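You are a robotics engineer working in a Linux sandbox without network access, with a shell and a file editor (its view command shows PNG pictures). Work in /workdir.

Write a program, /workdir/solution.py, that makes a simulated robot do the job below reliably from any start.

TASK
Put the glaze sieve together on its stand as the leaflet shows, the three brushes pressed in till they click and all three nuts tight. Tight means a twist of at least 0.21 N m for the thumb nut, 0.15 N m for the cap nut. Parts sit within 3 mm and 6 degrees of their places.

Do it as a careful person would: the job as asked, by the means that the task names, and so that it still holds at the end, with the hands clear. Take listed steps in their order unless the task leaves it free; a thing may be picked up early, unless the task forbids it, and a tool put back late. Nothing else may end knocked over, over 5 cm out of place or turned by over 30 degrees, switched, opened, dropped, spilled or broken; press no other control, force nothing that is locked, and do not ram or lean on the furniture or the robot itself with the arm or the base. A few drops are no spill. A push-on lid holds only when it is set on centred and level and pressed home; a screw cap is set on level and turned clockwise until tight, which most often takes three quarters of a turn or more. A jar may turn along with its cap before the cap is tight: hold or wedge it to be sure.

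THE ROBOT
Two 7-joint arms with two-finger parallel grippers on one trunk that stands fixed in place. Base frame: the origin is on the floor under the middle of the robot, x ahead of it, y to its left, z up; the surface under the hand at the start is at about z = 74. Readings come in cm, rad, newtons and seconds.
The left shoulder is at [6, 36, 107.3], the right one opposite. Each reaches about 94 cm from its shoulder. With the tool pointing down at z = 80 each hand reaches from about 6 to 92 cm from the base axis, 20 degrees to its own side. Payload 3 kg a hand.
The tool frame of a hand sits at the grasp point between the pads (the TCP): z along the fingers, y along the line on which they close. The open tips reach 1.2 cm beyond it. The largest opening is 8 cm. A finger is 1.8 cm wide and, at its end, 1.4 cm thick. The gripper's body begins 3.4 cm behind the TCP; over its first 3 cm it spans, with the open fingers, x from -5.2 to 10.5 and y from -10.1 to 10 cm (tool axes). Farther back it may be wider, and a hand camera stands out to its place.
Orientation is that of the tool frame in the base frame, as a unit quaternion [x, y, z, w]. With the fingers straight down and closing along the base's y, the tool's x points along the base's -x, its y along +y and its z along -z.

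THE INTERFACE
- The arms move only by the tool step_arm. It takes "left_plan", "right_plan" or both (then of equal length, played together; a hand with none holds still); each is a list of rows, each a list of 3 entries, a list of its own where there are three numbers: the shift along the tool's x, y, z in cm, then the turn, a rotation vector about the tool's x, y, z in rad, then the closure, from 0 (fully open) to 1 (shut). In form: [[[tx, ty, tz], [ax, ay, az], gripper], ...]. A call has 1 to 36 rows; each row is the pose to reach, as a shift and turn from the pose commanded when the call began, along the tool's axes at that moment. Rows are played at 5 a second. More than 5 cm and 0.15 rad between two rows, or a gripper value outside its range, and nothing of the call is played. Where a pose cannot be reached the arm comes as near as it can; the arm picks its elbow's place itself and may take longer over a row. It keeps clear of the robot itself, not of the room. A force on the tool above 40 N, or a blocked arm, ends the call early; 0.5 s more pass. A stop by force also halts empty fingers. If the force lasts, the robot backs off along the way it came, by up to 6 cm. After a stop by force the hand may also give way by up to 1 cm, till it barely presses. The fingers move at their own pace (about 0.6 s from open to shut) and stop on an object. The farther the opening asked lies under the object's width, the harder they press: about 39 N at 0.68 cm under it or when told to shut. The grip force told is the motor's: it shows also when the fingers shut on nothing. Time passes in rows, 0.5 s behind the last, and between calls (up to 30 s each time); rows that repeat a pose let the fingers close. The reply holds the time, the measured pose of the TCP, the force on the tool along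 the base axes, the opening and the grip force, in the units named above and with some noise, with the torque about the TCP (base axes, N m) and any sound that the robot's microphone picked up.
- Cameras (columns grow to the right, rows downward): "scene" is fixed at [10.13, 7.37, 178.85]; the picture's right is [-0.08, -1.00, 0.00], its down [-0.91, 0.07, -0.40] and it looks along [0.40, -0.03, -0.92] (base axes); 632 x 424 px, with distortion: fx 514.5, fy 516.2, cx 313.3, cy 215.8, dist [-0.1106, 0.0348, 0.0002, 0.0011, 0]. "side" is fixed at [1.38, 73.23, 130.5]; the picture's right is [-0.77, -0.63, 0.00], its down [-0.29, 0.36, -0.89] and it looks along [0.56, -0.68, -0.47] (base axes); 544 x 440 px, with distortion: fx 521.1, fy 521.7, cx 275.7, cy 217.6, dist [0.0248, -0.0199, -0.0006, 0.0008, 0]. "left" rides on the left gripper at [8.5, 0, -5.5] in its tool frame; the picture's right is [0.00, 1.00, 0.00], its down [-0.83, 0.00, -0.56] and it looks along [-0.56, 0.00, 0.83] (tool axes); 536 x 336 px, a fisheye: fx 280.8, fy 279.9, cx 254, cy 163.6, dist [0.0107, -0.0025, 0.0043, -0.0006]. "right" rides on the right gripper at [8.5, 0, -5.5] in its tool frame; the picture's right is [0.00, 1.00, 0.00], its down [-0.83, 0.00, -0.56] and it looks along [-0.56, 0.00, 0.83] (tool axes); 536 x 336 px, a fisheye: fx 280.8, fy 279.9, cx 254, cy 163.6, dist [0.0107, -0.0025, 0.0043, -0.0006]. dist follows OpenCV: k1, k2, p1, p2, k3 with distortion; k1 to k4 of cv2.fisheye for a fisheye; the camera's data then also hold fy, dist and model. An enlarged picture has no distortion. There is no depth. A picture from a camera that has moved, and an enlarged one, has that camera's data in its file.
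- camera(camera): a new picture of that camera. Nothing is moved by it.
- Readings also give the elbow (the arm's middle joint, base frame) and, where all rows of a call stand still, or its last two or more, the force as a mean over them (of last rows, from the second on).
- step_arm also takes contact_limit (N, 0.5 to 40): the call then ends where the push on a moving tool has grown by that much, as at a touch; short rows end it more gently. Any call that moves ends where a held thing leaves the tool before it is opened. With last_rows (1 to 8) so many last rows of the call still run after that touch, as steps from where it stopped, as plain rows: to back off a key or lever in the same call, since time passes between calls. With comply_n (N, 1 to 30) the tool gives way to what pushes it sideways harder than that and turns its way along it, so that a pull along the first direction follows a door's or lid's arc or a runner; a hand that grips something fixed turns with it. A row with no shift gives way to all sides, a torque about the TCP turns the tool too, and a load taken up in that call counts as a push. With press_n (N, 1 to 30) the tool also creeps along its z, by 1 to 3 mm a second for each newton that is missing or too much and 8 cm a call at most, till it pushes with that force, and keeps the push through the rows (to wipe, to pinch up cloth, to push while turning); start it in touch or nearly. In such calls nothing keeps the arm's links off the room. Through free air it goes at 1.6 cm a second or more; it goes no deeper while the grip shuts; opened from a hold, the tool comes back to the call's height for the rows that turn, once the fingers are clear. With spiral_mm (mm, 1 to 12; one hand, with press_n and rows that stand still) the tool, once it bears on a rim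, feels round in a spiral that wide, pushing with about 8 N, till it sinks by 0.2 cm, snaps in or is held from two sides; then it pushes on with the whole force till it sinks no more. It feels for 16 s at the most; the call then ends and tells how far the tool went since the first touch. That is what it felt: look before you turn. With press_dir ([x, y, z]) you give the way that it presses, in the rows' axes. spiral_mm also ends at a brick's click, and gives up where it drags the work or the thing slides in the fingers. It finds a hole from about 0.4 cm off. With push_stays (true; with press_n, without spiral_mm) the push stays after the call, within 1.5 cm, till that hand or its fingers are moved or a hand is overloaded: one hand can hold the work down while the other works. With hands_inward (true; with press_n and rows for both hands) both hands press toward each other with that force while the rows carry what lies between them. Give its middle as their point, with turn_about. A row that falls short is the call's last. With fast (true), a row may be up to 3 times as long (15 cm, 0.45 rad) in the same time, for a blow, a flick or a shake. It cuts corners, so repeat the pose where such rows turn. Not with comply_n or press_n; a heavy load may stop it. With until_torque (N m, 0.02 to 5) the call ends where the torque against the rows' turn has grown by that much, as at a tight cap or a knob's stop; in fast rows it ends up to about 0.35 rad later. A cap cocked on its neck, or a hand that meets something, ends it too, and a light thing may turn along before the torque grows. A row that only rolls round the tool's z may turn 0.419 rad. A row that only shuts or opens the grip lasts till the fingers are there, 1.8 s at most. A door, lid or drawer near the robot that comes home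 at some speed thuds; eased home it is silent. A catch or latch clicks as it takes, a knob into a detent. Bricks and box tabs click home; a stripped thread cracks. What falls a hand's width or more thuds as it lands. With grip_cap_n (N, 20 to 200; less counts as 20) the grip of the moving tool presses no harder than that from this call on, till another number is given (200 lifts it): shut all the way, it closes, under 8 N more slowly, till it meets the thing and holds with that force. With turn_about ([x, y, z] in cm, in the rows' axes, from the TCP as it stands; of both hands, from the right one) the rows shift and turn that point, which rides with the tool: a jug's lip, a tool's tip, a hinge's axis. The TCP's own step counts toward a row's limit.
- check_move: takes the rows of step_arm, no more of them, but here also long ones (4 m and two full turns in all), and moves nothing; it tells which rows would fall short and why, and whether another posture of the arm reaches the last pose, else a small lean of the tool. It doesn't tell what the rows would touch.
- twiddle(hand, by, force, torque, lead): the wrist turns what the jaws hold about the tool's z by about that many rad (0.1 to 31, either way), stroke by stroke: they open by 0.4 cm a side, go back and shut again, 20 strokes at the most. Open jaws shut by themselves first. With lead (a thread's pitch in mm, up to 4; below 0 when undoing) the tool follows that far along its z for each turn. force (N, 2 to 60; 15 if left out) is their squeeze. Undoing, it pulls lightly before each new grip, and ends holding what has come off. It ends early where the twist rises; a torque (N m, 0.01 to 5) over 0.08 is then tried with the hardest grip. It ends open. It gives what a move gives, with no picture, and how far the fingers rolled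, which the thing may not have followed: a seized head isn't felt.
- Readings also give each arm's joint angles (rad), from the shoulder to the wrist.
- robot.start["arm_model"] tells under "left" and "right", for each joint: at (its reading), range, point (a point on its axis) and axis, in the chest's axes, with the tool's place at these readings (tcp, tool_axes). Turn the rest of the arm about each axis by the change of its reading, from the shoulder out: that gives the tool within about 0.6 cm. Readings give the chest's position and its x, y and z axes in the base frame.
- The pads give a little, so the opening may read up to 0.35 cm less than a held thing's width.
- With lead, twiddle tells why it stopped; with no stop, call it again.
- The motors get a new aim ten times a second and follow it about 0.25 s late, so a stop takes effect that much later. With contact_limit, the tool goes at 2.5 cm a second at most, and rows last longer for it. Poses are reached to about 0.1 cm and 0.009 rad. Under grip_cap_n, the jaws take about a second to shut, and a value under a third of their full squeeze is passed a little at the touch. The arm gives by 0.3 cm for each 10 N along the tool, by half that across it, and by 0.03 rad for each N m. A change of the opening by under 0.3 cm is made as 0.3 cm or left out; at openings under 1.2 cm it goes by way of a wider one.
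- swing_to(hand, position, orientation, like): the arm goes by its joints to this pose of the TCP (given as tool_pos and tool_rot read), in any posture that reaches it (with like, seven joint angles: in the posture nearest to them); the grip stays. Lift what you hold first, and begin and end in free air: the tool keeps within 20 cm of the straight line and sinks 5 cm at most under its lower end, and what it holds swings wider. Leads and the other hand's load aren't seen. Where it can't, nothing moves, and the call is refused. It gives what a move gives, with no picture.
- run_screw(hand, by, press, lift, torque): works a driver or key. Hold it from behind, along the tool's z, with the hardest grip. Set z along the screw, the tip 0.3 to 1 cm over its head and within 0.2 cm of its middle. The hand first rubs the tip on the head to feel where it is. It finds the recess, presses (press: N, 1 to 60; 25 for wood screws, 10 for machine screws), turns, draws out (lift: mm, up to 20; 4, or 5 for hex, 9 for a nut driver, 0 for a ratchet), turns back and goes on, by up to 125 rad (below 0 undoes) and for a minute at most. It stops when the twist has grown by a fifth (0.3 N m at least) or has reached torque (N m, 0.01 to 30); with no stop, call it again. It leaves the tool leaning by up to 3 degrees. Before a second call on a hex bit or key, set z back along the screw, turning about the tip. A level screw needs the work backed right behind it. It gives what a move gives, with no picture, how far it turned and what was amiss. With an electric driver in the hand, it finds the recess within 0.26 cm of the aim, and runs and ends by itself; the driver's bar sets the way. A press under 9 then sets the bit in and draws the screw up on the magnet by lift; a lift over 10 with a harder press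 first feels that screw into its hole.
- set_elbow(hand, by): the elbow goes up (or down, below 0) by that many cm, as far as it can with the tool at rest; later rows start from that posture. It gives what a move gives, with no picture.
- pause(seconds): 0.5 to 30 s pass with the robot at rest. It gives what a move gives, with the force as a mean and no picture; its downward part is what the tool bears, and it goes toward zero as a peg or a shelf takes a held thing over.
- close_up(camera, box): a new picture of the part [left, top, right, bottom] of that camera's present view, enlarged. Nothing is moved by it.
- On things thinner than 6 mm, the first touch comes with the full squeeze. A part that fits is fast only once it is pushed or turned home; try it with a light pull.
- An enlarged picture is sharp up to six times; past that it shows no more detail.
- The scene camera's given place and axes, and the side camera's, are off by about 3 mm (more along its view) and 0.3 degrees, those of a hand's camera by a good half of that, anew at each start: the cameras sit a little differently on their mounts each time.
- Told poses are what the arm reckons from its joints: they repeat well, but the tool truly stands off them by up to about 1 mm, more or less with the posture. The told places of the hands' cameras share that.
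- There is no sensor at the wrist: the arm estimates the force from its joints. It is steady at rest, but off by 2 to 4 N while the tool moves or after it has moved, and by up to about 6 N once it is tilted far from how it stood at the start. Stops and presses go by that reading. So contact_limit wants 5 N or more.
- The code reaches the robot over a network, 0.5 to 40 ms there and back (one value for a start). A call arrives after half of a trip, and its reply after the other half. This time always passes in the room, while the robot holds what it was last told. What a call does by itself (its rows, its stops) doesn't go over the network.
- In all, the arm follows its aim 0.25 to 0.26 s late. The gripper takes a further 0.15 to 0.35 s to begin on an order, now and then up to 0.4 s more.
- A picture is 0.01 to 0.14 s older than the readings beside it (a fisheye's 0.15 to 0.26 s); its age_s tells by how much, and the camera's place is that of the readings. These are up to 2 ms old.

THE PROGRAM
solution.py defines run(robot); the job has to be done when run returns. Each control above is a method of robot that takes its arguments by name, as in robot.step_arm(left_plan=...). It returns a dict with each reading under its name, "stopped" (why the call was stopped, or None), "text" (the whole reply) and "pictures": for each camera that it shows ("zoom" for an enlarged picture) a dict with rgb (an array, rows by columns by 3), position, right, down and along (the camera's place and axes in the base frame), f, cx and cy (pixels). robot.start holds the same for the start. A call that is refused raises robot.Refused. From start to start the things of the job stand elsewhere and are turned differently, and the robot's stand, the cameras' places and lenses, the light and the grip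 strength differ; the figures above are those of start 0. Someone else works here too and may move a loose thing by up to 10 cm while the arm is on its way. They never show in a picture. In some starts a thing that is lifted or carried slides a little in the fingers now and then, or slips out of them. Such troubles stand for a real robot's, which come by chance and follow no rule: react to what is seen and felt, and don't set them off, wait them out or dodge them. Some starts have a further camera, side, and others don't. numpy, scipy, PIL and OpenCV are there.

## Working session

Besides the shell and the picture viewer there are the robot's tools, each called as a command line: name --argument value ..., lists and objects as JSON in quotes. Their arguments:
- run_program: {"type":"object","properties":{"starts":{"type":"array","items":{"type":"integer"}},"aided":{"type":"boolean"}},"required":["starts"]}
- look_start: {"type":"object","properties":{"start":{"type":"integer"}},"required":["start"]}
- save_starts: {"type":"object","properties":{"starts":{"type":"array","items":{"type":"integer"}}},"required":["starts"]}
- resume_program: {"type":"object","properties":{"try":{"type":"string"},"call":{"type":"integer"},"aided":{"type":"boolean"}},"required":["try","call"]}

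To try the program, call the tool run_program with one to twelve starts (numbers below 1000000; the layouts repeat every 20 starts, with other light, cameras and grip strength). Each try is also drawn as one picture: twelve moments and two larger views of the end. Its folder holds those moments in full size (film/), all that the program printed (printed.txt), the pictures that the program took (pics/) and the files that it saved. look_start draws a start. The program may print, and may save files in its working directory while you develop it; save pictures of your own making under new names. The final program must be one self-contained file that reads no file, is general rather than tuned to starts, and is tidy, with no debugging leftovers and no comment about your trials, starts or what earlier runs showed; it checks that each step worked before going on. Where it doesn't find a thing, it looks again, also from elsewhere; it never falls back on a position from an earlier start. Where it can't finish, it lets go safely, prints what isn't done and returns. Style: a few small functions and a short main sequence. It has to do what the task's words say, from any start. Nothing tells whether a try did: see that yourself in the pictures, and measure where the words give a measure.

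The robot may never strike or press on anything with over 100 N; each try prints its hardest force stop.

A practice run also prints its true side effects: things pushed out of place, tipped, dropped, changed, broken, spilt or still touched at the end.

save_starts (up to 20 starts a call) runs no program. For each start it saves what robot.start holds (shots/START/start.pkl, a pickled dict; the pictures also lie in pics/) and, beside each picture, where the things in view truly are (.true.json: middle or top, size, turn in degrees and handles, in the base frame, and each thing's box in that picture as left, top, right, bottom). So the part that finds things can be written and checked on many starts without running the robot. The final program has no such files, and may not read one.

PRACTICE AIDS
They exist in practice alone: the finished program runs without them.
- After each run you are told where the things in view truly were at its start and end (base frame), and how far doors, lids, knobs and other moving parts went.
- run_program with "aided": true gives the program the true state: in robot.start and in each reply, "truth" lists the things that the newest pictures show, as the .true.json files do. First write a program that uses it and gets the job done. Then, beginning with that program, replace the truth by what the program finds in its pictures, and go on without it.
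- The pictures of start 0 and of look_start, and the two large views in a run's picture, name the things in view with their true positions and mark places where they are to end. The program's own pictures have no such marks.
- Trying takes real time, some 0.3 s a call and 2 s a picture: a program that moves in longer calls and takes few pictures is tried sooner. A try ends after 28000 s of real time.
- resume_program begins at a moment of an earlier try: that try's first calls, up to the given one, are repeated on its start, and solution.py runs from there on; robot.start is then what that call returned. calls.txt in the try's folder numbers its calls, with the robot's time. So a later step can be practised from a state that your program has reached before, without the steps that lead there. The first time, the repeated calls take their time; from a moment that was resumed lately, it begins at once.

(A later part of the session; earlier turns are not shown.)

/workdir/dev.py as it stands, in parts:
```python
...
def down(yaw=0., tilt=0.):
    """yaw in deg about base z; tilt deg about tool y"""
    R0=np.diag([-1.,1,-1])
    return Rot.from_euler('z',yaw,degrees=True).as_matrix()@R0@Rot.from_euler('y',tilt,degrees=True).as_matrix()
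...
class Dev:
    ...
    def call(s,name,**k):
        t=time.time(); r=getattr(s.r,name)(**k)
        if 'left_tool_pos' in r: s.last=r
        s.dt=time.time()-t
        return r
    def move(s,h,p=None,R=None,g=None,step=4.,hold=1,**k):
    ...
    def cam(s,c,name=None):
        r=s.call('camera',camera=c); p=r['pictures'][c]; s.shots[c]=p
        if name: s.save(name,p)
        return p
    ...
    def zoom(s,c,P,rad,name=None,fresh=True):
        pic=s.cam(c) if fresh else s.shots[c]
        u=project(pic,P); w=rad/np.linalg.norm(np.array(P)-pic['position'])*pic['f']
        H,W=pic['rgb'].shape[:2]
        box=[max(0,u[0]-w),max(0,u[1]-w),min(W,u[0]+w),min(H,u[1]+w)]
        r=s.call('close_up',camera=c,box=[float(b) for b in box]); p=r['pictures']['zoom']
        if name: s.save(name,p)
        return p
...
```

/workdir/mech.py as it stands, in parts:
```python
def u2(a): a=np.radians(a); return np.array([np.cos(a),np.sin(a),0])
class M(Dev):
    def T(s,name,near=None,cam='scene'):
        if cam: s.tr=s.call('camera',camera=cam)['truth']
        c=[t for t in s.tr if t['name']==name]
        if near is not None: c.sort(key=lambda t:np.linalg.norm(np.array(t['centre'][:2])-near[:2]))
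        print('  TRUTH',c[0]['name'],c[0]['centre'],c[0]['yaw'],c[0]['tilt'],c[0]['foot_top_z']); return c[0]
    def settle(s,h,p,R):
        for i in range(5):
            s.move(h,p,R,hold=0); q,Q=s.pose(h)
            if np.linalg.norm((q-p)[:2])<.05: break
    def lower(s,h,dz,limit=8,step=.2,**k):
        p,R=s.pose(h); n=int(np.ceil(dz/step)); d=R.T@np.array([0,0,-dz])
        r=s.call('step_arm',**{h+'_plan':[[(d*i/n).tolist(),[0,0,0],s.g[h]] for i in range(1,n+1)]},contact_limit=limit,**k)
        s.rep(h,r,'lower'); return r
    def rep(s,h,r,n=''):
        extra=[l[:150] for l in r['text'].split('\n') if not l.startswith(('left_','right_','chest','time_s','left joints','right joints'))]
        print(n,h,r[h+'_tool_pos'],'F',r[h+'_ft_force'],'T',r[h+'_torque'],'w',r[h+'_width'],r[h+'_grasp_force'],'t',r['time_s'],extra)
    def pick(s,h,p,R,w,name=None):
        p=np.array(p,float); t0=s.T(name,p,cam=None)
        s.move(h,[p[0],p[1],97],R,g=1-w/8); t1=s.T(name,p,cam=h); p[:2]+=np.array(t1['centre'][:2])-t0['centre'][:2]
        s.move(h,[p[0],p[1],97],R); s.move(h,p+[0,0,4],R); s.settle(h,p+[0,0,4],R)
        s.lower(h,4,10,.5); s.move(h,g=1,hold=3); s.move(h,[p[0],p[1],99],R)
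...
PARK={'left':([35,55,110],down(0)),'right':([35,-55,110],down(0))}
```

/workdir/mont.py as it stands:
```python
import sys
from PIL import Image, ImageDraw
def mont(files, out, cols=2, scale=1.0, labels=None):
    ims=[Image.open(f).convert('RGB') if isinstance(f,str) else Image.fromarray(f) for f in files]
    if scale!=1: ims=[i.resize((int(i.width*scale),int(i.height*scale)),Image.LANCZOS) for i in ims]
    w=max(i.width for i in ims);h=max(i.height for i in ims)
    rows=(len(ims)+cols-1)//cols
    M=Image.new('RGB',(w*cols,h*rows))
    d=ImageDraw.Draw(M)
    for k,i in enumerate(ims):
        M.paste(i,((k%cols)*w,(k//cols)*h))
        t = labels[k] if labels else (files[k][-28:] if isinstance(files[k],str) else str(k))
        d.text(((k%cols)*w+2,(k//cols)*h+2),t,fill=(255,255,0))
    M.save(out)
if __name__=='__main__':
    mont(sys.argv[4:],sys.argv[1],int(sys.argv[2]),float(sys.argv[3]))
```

View /workdir/v/a.png

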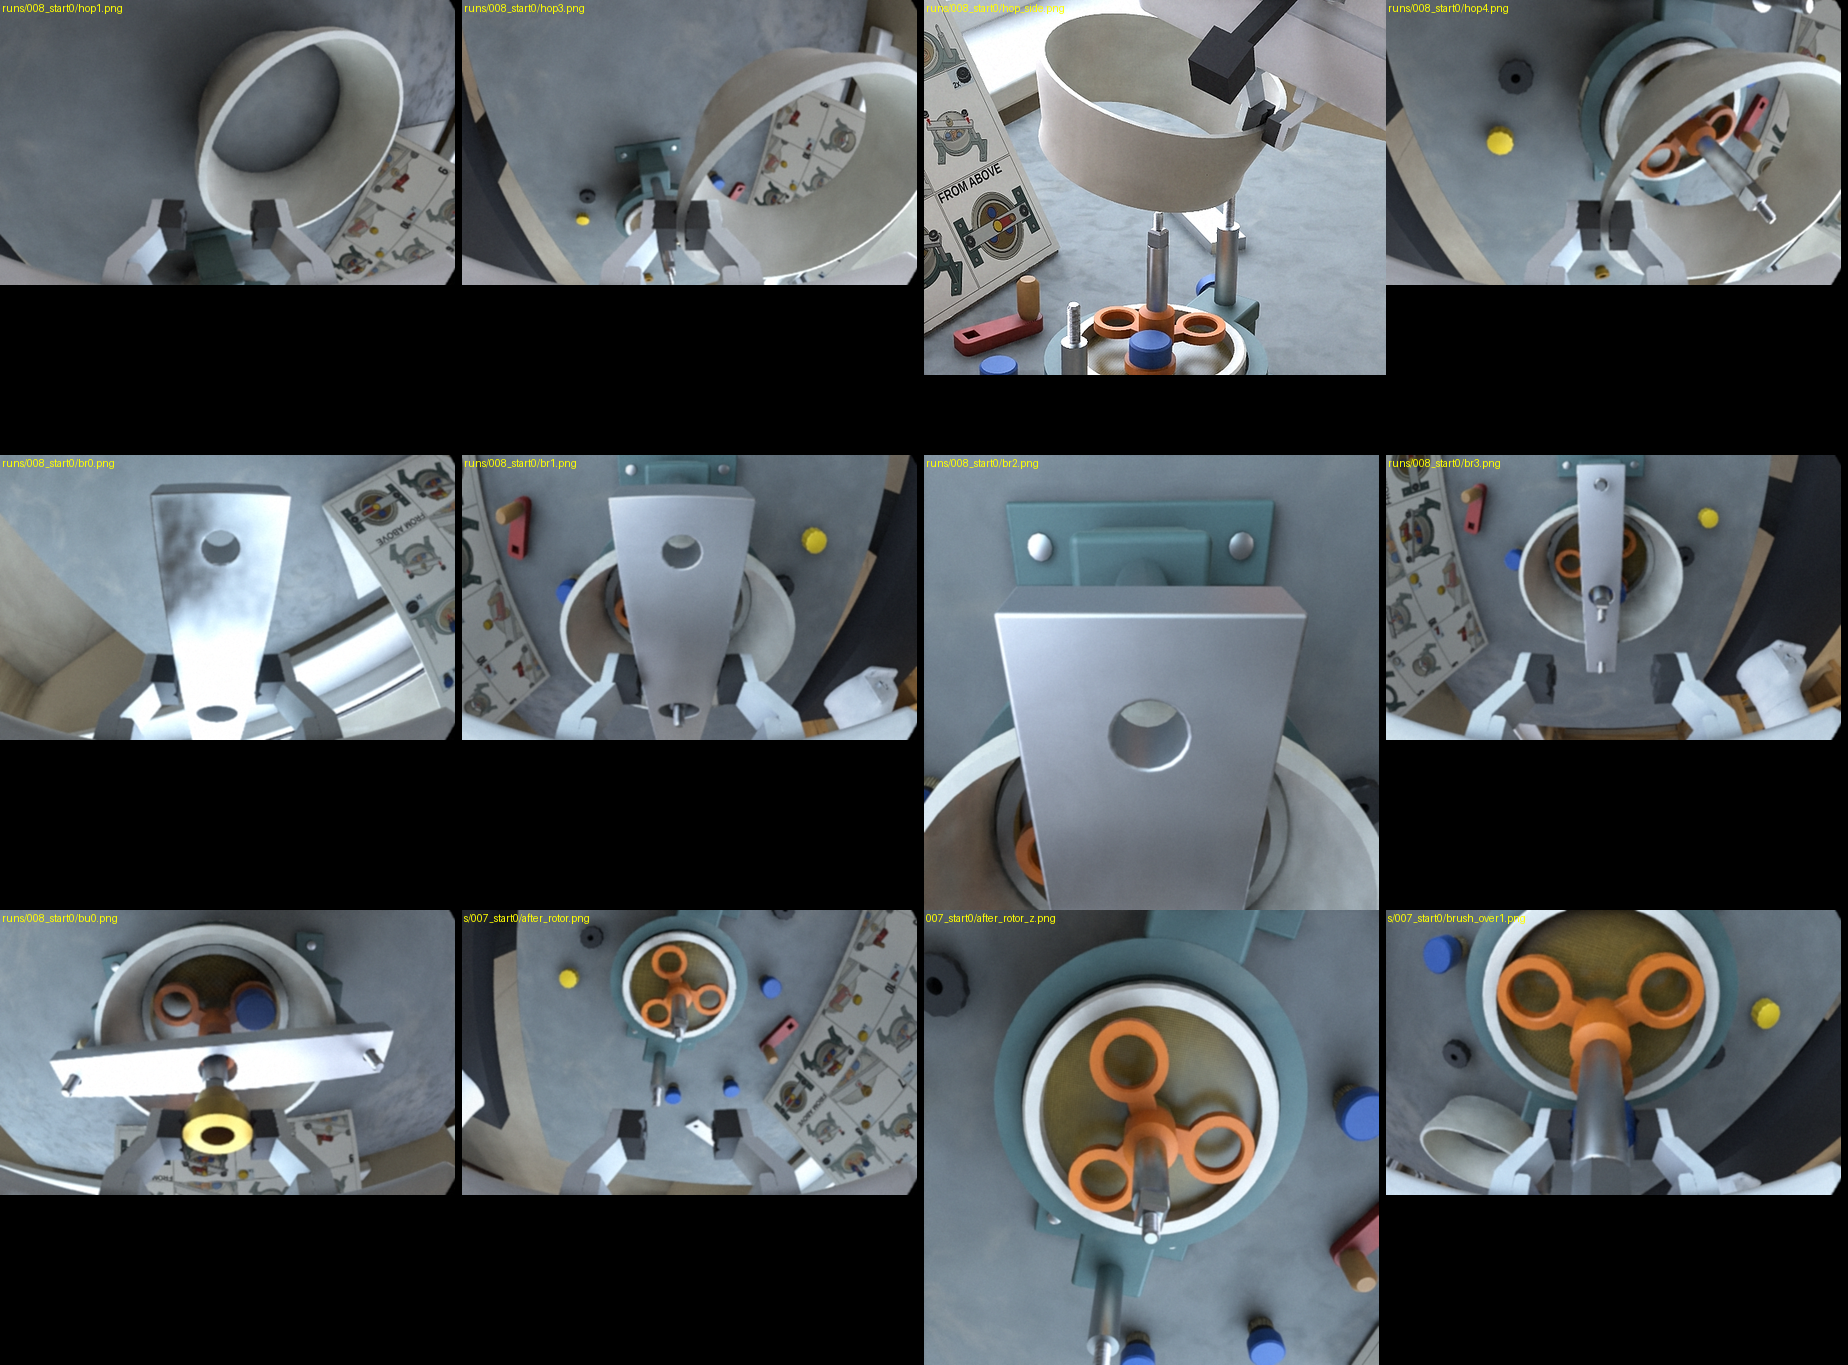

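```bash
cd /workdir
cat > x6.py <<'EOF'
def run(robot):
    d=M(robot); Z=lambda z:np.array([0,0,z]); d.g['right']=1
    def all():
        d.T('brass bush',cam='right'); d.T('brush rotor',cam=None); d.T('sieve bridge',cam=None)
    all(); d.zoom('side',S+Z(15),5,'a'); d.zoom('right',S+Z(15),4,'b')
    for i in range(2):
        d.rep('right',d.call('pause',seconds=.5)); all()
    d.move('right',g=1-3.4/8,hold=0); d.rep('right',d.last); all(); d.zoom('side',S+Z(15),5,'c')
    for i in range(3):
        d.rep('right',d.call('pause',seconds=.5)); all()
    d.move('right',S+Z(25)); all(); d.zoom('side',S+Z(15),5,'d')
EOF
cat dev.py mech.py x6.py > solution.py
```

```text
(no output)
```

resume_program --try "008_start0" --call 186 --aided true

```text
start 0: the program ran to its end; ended at 242 s after 23 calls; force stops 1, the hardest at 74 N; side effects: none; picture: runs/009_start0/film.png
truly, at the start (base frame, cm): mesh screen middle [35.0, 27.5, 75.8], turned 96.0 degrees; brush rotor middle [45.6, -13.3, 78.9], turned -34.0 degrees; sieve hopper middle [54.1, 34.0, 77.0], turned -86.0 degrees; sieve bridge middle [73.4, -25.4, 74.6], turned 150.0 degrees; brass bush middle [50.0, -30.1, 75.1], turned 29.0 degrees; sieve crank middle [68.9, 4.3, 76.3], turned -107.0 degrees; sieve brush middle [62.5, 11.1, 75.7], turned -116.0 degrees; sieve brush middle [65.8, -7.2, 75.7], turned -179.0 degrees; sieve brush middle [57.0, -12.2, 75.7], turned 117.0 degrees; thumb nut middle [59.9, 21.5, 74.7], turned -22.0 degrees; thumb nut middle [38.2, 9.0, 74.7], turned -146.0 degrees; cap nut middle [36.2, 2.5, 74.9], turned -9.0 degrees; leaflet middle [82.9, 11.7, 87.3], turned -85.0 degrees; catch bowl middle [50.6, 8.0, 76.3], turned 6.0 degrees
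truly, at the end (base frame, cm): mesh screen middle [50.6, 7.9, 82.2], turned 100.0 degrees; brush rotor middle [51.4, 8.0, 87.1], turned -89.0 degrees; sieve hopper middle [52.9, 33.2, 77.0], turned -77.0 degrees; sieve bridge middle [50.6, 8.1, 87.6], turned -84.0 degrees; brass bush middle [50.6, 8.0, 88.1], turned 29.0 degrees; sieve crank middle [68.9, 4.3, 76.3], turned -107.0 degrees; sieve brush middle [62.5, 11.1, 75.7], turned -116.0 degrees; sieve brush middle [49.0, 10.8, 82.6], turned -116.0 degrees; sieve brush middle [58.2, -10.0, 75.4], turned 44.0 degrees; thumb nut middle [59.9, 21.5, 74.7], turned -22.0 degrees; thumb nut middle [38.2, 9.0, 74.7], turned -146.0 degrees; cap nut middle [36.2, 2.5, 74.9], turned -9.0 degrees; catch bowl middle [50.6, 8.0, 76.3], turned 6.0 degrees; leaflet middle [82.9, 11.7, 87.3], turned -85.0 degrees
  TRUTH brass bush [50.6, 8.1, 88.3] 29.0 0 [87.1, 89.4]
  TRUTH brush rotor [51.4, 8.0, 87.1] -89.0 1 [82.1, 92.0]
  TRUTH sieve bridge [50.6, 8.0, 87.6] -84.0 0 [87.0, 88.2]
 right [50.58, 8.01, 89.45] F [1.0, -0.2, 0.0] T [0.05, 0.27, -0.18] w 2.93 39.3 t 235.0 ['stops so far: 1, the hardest at 74 N']
  TRUTH brass bush [50.6, 8.0, 88.3] 29.0 0 [87.1, 89.4]
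  TRUTH brush rotor [51.4, 8.0, 87.1] -89.0 1 [82.1, 92.0]
  TRUTH sieve bridge [50.6, 8.0, 87.6] -84.0 0 [87.0, 88.2]
 right [50.58, 8.01, 89.46] F [2.0, 0.4, 0.0] T [-0.15, 0.2, -0.2] w 2.93 39.2 t 236.1 ['stops so far: 1, the hardest at 74 N']
  TRUTH brass bush [50.6, 8.1, 88.3] 29.0 0 [87.1, 89.4]
  TRUTH brush rotor [51.4, 8.0, 87.1] -89.0 1 [82.1, 92.0]
  TRUTH sieve bridge [50.6, 8.0, 87.6] -84.0 0 [87.0, 88.2]
 right [50.58, 8.0, 89.45] F [2.0, 0.2, 0.8] T [-0.11, 0.21, -0.2] w 3.42 0.0 t 237.2 ['stops so far: 1, the hardest at 74 N']
  TRUTH brass bush [50.6, 8.0, 88.1] 29.0 0 [87.0, 89.2]
  TRUTH brush rotor [51.4, 8.0, 87.1] -89.0 1 [82.2, 92.0]
  TRUTH sieve bridge [50.6, 8.1, 87.6] -84.0 0 [87.0, 88.2]
 right [50.58, 8.0, 89.45] F [1.8, 0.1, 0.7] T [-0.09, 0.2, -0.19] w 3.42 0.0 t 238.5 ['stops so far: 1, the hardest at 74 N']
  TRUTH brass bush [50.6, 8.0, 88.2] 29.0 0 [87.1, 89.3]
  TRUTH brush rotor [51.4, 8.0, 87.1] -89.0 1 [82.2, 92.0]
  TRUTH sieve bridge [50.6, 8.1, 87.6] -84.0 0 [87.0, 88.2]
 right [50.58, 8.0, 89.45] F [1.8, 0.1, 0.8] T [-0.09, 0.2, -0.21] w 3.42 0.0 t 239.5 ['stops so far: 1, the hardest at 74 N']
  TRUTH brass bush [50.6, 8.0, 88.1] 29.0 0 [87.0, 89.2]
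  TRUTH brush rotor [51.4, 8.0, 87.1] -89.0 1 [82.2, 92.0]
  TRUTH sieve bridge [50.6, 8.1, 87.6] -84.0 0 [87.0, 88.2]
 right [50.58, 8.0, 89.45] F [1.7, 0.2, 0.6] T [-0.09, 0.19, -0.2] w 3.42 0.1 t 240.6 ['stops so far: 1, the hardest at 74 N']
  TRUTH brass bush [50.6, 8.0, 88.2] 29.0 0 [87.1, 89.3]
  TRUTH brush rotor [51.4, 8.0, 87.1] -89.0 1 [82.2, 92.0]
  TRUTH sieve bridge [50.6, 8.1, 87.6] -84.0 0 [87.0, 88.2]
  TRUTH brass bush [50.6, 8.0, 88.1] 29.0 0 [87.0, 89.2]
  TRUTH brush rotor [51.4, 8.0, 87.1] -89.0 1 [82.2, 92.0]
  TRUTH sieve bridge [50.6, 8.1, 87.6] -84.0 0 [87.0, 88.2]
```

```bash
cd /workdir; R=$(ls -d runs/* | tail -1); cut -c1-250 $R/printed.txt | head -14; python3 mont.py v/a.png 4 .85 $R/a.png $R/b.png $R/c.png $R/d.png
```

```text
  TRUTH brass bush [50.6, 8.1, 88.3] 29.0 0 [87.1, 89.4]
  TRUTH brush rotor [51.4, 8.0, 87.1] -89.0 1 [82.1, 92.0]
  TRUTH sieve bridge [50.6, 8.0, 87.6] -84.0 0 [87.0, 88.2]
 right [50.58, 8.01, 89.45] F [1.0, -0.2, 0.0] T [0.05, 0.27, -0.18] w 2.93 39.3 t 235.0 ['stops so far: 1, the hardest at 74 N']
  TRUTH brass bush [50.6, 8.0, 88.3] 29.0 0 [87.1, 89.4]
  TRUTH brush rotor [51.4, 8.0, 87.1] -89.0 1 [82.1, 92.0]
  TRUTH sieve bridge [50.6, 8.0, 87.6] -84.0 0 [87.0, 88.2]
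 right [50.58, 8.01, 89.46] F [2.0, 0.4, 0.0] T [-0.15, 0.2, -0.2] w 2.93 39.2 t 236.1 ['stops so far: 1, the hardest at 74 N']
  TRUTH brass bush [50.6, 8.1, 88.3] 29.0 0 [87.1, 89.4]
  TRUTH brush rotor [51.4, 8.0, 87.1] -89.0 1 [82.1, 92.0]
  TRUTH sieve bridge [50.6, 8.0, 87.6] -84.0 0 [87.0, 88.2]
 right [50.58, 8.0, 89.45] F [2.0, 0.2, 0.8] T [-0.11, 0.21, -0.2] w 3.42 0.0 t 237.2 ['stops so far: 1, the hardest at 74 N']
  TRUTH brass bush [50.6, 8.0, 88.1] 29.0 0 [87.0, 89.2]
  TRUTH brush rotor [51.4, 8.0, 87.1] -89.0 1 [82.2, 92.0]
```

View /workdir/v/a.png

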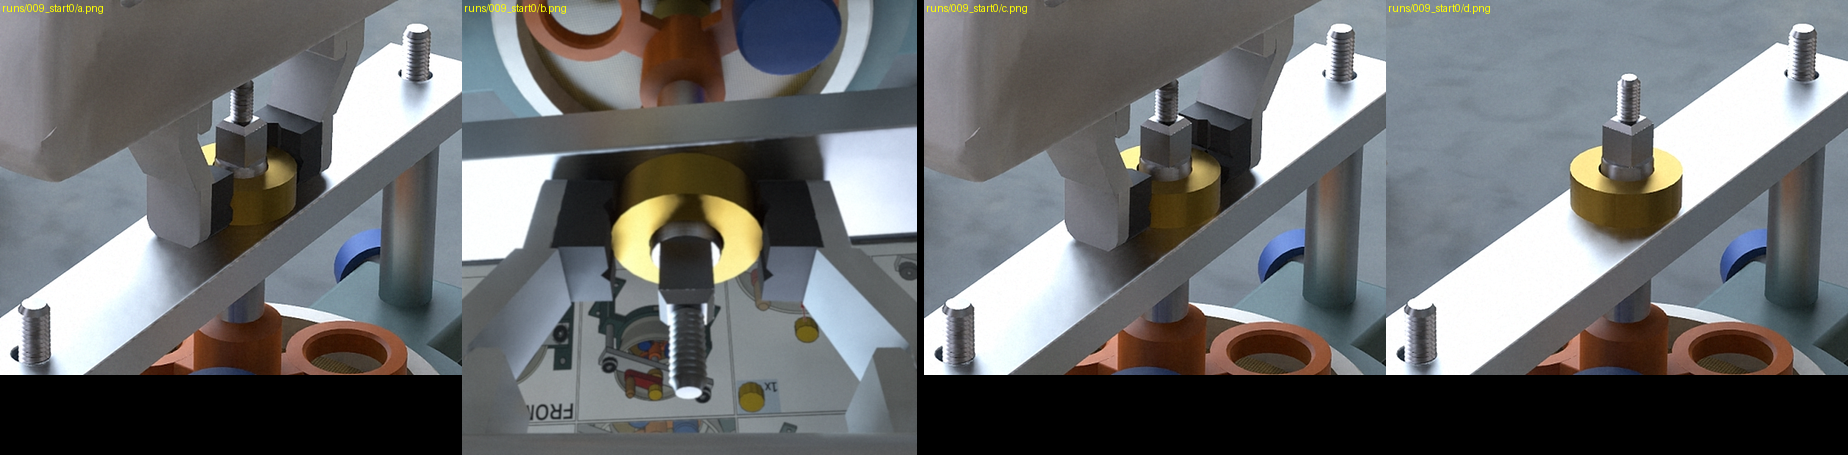

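```bash
mkdir -p /workdir/src; cd /workdir
cat > src/a_geo.py <<'EOF'
"""Assembles the glaze sieve on its stand, in the order of the leaflet.

Lengths are in cm and angles in degrees; a pose is a 4x4 matrix. Every thing is described by one
solid model, which serves to find it in pictures, to tell what hides what, and to keep the hands clear.
"""
from dataclasses import dataclass
from functools import lru_cache
from itertools import product

import cv2
import numpy as np
from numpy.linalg import inv, norm
from scipy.spatial import ConvexHull
from scipy.spatial.transform import Rotation

TABLE = 74.0


class Trouble(Exception):
    """A step did not work."""


# ---------------------------------------------------------------- poses

def pose(at=(0, 0, 0), yaw=0.0, tilt=0.0, spin=0.0):
    """A frame at a point, turned about z, then about its own y, then about its own z."""
    frame = np.eye(4)
    frame[:3, :3] = Rotation.from_euler("ZYZ", [yaw, tilt, spin], degrees=True).as_matrix()
    frame[:3, 3] = at
    return frame


def moved(frame, points):
    return np.asarray(points, float) @ frame[:3, :3].T + frame[:3, 3]


def raised(frame, height):
    return pose((0, 0, height)) @ frame


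def unit(v):
    return v / (norm(v, axis=-1, keepdims=True) + 1e-12)


def heading(yaw):
    return np.array([np.cos(np.radians(yaw)), np.sin(np.radians(yaw)), 0.0])


def bearing(v):
    return np.degrees(np.arctan2(v[1], v[0]))


def yaw_of(frame):
    return bearing(frame[:3, 1]) - 90


def tilt_of(frame):
    return np.degrees(np.arccos(np.clip(frame[2, 2], -1, 1)))


def wrap(angle, period=360):
    return (angle + period / 2) % period - period / 2


# ---------------------------------------------------------------- solids

class Round:
    """An upright cylinder or cone (r may be a pair: below, above)."""

    def __init__(self, z0, z1, r, colour=None, at=(0, 0), cut=False):
        self.z, self.r = np.array([z0, z1], float), np.broadcast_to(r, 2).astype(float)
        self.at, self.colour, self.cut = np.array([*at, 0.0]), colour, cut

    def distance(self, p):
        radius = np.interp(p[..., 2], self.z, self.r)
        side = np.hypot(p[..., 0] - self.at[0], p[..., 1] - self.at[1]) - radius
        ends = np.maximum(self.z[0] - p[..., 2], p[..., 2] - self.z[1])
        return np.where((side > 0) & (ends > 0), np.hypot(side, ends), np.maximum(side, ends))

    def ring(self, z, r, step):
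        a = np.linspace(0, 2 * np.pi, int(2 * np.pi * r / step) + 4, endpoint=False)
        out = np.c_[np.cos(a), np.sin(a), 0 * a]
        return self.at + r * out + (0, 0, z), np.cross((0, 0, 1), out)

    def edges(self, step, eye):
        """Points and directions of the two rims and of the two outlines seen from the eye."""
        lines = [self.ring(z, r, step) for z, r in zip(self.z, self.r)]
        away = eye - self.at - (0, 0, self.z[0])
        reach = self.r[0] + np.diff(self.r)[0] / np.diff(self.z)[0] * away[2]
        if abs(reach) < norm(away[:2]) and not self.cut:
            half = np.degrees(np.arccos(reach / norm(away[:2])))
            for out in (heading(bearing(away) - half), heading(bearing(away) + half)):
                lines.append(line(*(self.at + r * out + (0, 0, z) for z, r in zip(self.z, self.r)), step))
        return lines

    def surface(self, step):
        outline = [(0, self.z[0]), *zip(self.r, self.z), (0, self.z[1])]
        rings = [p for a, b in zip(outline, outline[1:])
                 for p in np.linspace(a, b, int(norm(np.subtract(a, b)) / step) + 2)]
        return np.vstack([self.ring(z, r, step)[0] for r, z in rings])


class Hull:
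    """The convex solid round some corners."""

    def __init__(self, corners, colour=None, cut=False):
        self.hull, self.colour, self.cut = ConvexHull(corners), colour, cut
        self.planes = np.unique(self.hull.equations.round(6), axis=0)

    def distance(self, p):
        return (p @ self.planes[:, :3].T + self.planes[:, 3]).max(axis=-1)

    def edges(self, step, eye):
        hull = self.hull
        return [line(*hull.points[np.delete(face, k)], step)
                for i, face in enumerate(hull.simplices) for k, j in enumerate(hull.neighbors[i])
                if i < j and hull.equations[i, :3] @ hull.equations[j, :3] < 0.6]

    def surface(self, step):
        points = []
        for corners in self.hull.points[self.hull.simplices]:
            n = int(norm(corners - np.roll(corners, 1, axis=0), axis=1).max() / step) + 1
            points.append(np.array([(i, j, n - i - j) for i in range(n + 1) for j in range(n + 1 - i)]) @ corners / n)
        return np.vstack(points)


def line(a, b, step):
    n = int(norm(b - a) / step) + 1
    return a + np.outer((np.arange(n) + 0.5) / n, b - a), np.tile(unit(b - a), (n, 1))


def box(x, y, z, colour=None, cut=False):
    return Hull(list(product(x, y, z)), colour, cut)


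def both(a):
    return -a, a


class Shape:
    """Solids that are added or cut away in their order."""

    def __init__(self, *solids):
        self.solids = solids

    def distance(self, p):
        d = np.full(p.shape[:-1], 99.0)
        for solid in self.solids:
            d = np.maximum(d, -solid.distance(p)) if solid.cut else np.minimum(d, solid.distance(p))
        return d

    def edges(self, step, eye):
        lines = [edge for solid in self.solids for edge in solid.edges(step, eye)]
        points, directions = (np.vstack(column) for column in zip(*lines))
        keep = thinned(points, step / 4)
        keep = keep[abs(self.distance(points[keep])) < 0.02]
        return points[keep], directions[keep]

    @lru_cache(maxsize=None)
    def surface(self, step=0.5, colour=None):
        points = np.vstack([s.surface(step) for s in self.solids if colour in (None, s.colour)])
        points = points[abs(self.distance(points)) < 0.02]
        return points[thinned(points, step / 2)]


def thinned(points, step):
    return np.unique(np.round(points / step), axis=0, return_index=True)[1]


# ---------------------------------------------------------------- the things

POST = 9.7
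RING_OUT = 3.3
RINGS = [RING_OUT * heading(a)[:2] for a in (0, 120, 240)]

STAND = Shape(
    Round(5.6, 7, 7.6, "green"), box(both(2), both(11.1), (5.6, 7), "green"),
    Round(6.4, 7.3, 6.2, cut=True), Round(5.3, 6.4, 5.3, cut=True), Round(0, 4.6, (3.2, 6.25)),
    *(solid for side in both(1) for solid in (
        box(both(5.3), (8.3 * side, 11.1 * side), (0, 0.6), "green"),
        box(both(2), (8.9 * side, 10.9 * side), (0.6, 5.6), "green"),
        Round(7, 13, 0.8, at=(0, POST * side)), Round(13, 15.45, 0.4, at=(0, POST * side)),
        Round(15.45, 15.6, (0.4, 0.3), at=(0, POST * side)))))
SCREEN = Shape(
    Round(0, 1.3, 6.1), Round(1.3, 1.4, (6.1, 6.0)), Round(0.4, 1.7, 5.3, "yellow", cut=True),
    Round(0.4, 1.8, 1.1), Round(1.8, 3.4, 0.6), Round(3.4, 3.6, (0.6, 0.45)))
ROTOR = Shape(
    *(Round(0, 0.7, 1.68, "orange", at) for at in RINGS), *(Round(-0.3, 1, 1.17, at=at, cut=True) for at in RINGS),
    Round(0, 2.45, 1.2, "orange"), Round(2.45, 2.75, (1.2, 0.85), "orange"), Round(2.75, 7.5, 0.7),
    box(both(0.5), both(0.5), (7.5, 8.6)), Round(8.6, 9.7, 0.3))
BRUSH = Shape(
    Round(0, 1.05, (1.0, 1.05)), Round(1.05, 1.95, 1.1), Round(1.95, 3.2, 1.4, "blue"),
    Round(3.2, 3.35, (1.4, 1.25), "blue"))
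HOPPER = Shape(
    Round(0, 1.4, 6.6, "white"), Round(1.4, 6, (6.6, 7.8), "white"),
    Round(-0.3, 1.4, 6.2, "white", cut=True), Round(1.4, 6.2, (6.2, 7.45), "white", cut=True))
BRIDGE = Shape(
    box(both(11.2), both(1.7), (0, 1.2), "white"), Round(-0.3, 1.5, 1.13, cut=True),
    *(Round(-0.3, 1.5, 0.5, at=(x, 0), cut=True) for x in both(POST)))
BUSH = Shape(Round(0, 1.2, 1.08, "yellow"), Round(1.2, 2.2, 1.5, "yellow"), Round(-0.3, 2.5, 0.76, cut=True))
NUT = Shape(Round(0, 0.42, 0.8, "black"), Round(0.42, 1.5, 1.48, "black"), Round(-0.3, 1.8, 0.4, cut=True))
CRANK = Shape(
    Hull([(x, side * y, z) for x, y in ((-1.15, 0.8), (-0.7, 1.15), (5.7, 0.9), (6.25, 0.5))
          for side in both(1) for z in (0, 1.2)], "red"),
    box(both(0.54), both(0.54), (-0.3, 1.5), cut=True), Round(1.2, 4.6, 0.8, at=(5.2, 0)))
CAP = Shape(Round(0, 0.42, 0.8, "yellow"), Round(0.42, 1.7, 1.27, "yellow"))


@lru_cache(maxsize=None)
def gripper(width):
    """A hand with this opening, in its tool frame."""
    def finger(side):
        def section(z, half, inner, outer):
            return [(x, side * (width / 2 + y), z) for x in both(half) for y in (inner, outer)]
        return (Hull(section(1.15, 0.9, 0, 1.45) + section(-0.8, 0.9, 0, 1.45)),
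                Hull(section(-0.8, 0.9, 0.7, 1.45) + section(-2.5, 1.05, 1.7, 2.6)),
                Hull(section(-2.5, 1.05, 1.0, 2.6) + section(-3.4, 1.05, 1.0, 2.6)))

    def profile(outline, half):
        return Hull([(x, y, z) for x, z in outline for y in both(half)])

    return Shape(
        *finger(-1), *finger(1),
        profile([(side * x, z) for x, z in ((2.05, -3.4), (2.6, -8), (3.15, -9.3), (3.15, -11.3)) for side in both(1)], 10.2),
        Round(-26, -11.2, 4.6), box(both(3.3), (0, 9.2), (-15, -11.3)), box((-5.2, -2.8), both(1.25), (-8.2, -4.6)),
        profile([(9.3, -4.8), (10.9, -7), (8.9, -8.4), (7.2, -6.3)], 1.3),
        profile([(2.6, -8.9), (2.9, -9.9), (8.2, -7.9), (7.8, -6.8)], 0.5))


def distance_to(things, points):
    """How far each point lies from the nearest of the things, given as (shape, pose)."""
    flat = points.reshape(-1, 3)
    nearest = np.full(len(flat), 3.0)
    for shape, frame in things:
        local, hull = moved(inv(frame), flat), shape.surface()
        near = ((local > hull.min(axis=0) - 3) & (local < hull.max(axis=0) + 3)).all(axis=1)
        nearest[near] = np.minimum(nearest[near], shape.distance(local[near]))
    return nearest.reshape(points.shape[:-1])
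EOF
cat > x7.py <<'EOF'
def world(d,skip):
    d.tr=d.call('camera',camera='scene')['truth']; W=[(STAND,pose(S,SY))]
    for t in d.tr:
        sh={'mesh screen':SCREEN,'brush rotor':ROTOR,'sieve hopper':HOPPER,'sieve bridge':BRIDGE,'brass bush':BUSH,'sieve crank':CRANK,'sieve brush':BRUSH,'thumb nut':NUT,'cap nut':CAP}.get(t['name'])
        if sh is None or np.linalg.norm(np.array(t['centre'][:2])-skip[:2])<1: continue
        F=pose(t['centre'][:2]+[t['foot_top_z'][0]],t['yaw'])
        if sh is ROTOR: F=F@pose((0,-.82,0),90)
        if sh is CRANK: F=F@pose((-2.55,0,0))
        W.append((sh,F))
    return W
def best(W,p,w,yaws,leans):
    out=[]
    for l in leans:
        for y in yaws:
            c=min(distance_to(W,moved(pose(np.array(p)+[0,0,z],y,180+l),gripper(w).surface())).min() for z in (0,3,6))
            out.append((round(min(c,1)-abs(l)*.01-abs(y)*.001,3),round(c,2),y,l))
    out.sort(reverse=True); print(out[:3]); return out[0][2:]
def run(robot):
    d=M(robot); Z=lambda z:np.array([0,0,z])
    d.move('right',*PARK['right'])
    p=np.array([59.9,21.5,75.5]); y,l=best(world(d,p),p,4.2,range(-200,90,10),(0,))
    d.move('left',[55,30,100],down(y/2)); d.pick('left',p,down(y,l),4.2,'thumb nut'); d.rep('left',d.last)
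    P=S+u2(SY+90)*9.7; d.move('left',P+Z(25),down(y/2)); R=down(-60); d.move('left',P+Z(25),R); t=d.T('thumb nut',P,cam='left')
    print(d.call('check_move',left_plan=[[[0,0,0],[0,0,-3],1],[[-60,0,0],[0,0,-3],1]]))
    d.settle('left',P+Z(17.8),R); d.cam('left','nu0')
    d.lower('left',2,6,.1); d.T('thumb nut',P,cam='left'); d.zoom('side',P+Z(15),4,'nu1')
    d.move('left',g=1-3.6/8,hold=2);  d.T('thumb nut',P,cam='left'); d.rep('left',d.call('pause',seconds=2)); d.T('thumb nut',P,cam='left'); d.zoom('side',P+Z(15),4,'nu2')
    for i in range(4):
        r=d.call('twiddle',hand='left',by=3.14 if i<2 else 25,force=15,torque=.3,lead=1.25); d.rep('left',r); print(r['text'].split('\n')[-4:],r['left_joint angles'],d.dt); d.T('thumb nut',P,cam='left')
    d.zoom('side',P+Z(15),4,'nu3')
EOF
cat src/a_geo.py dev.py mech.py x7.py > solution.py; tail -1 runs/009_start0/calls.txt
```

```text
209 242.0 s close_up
```

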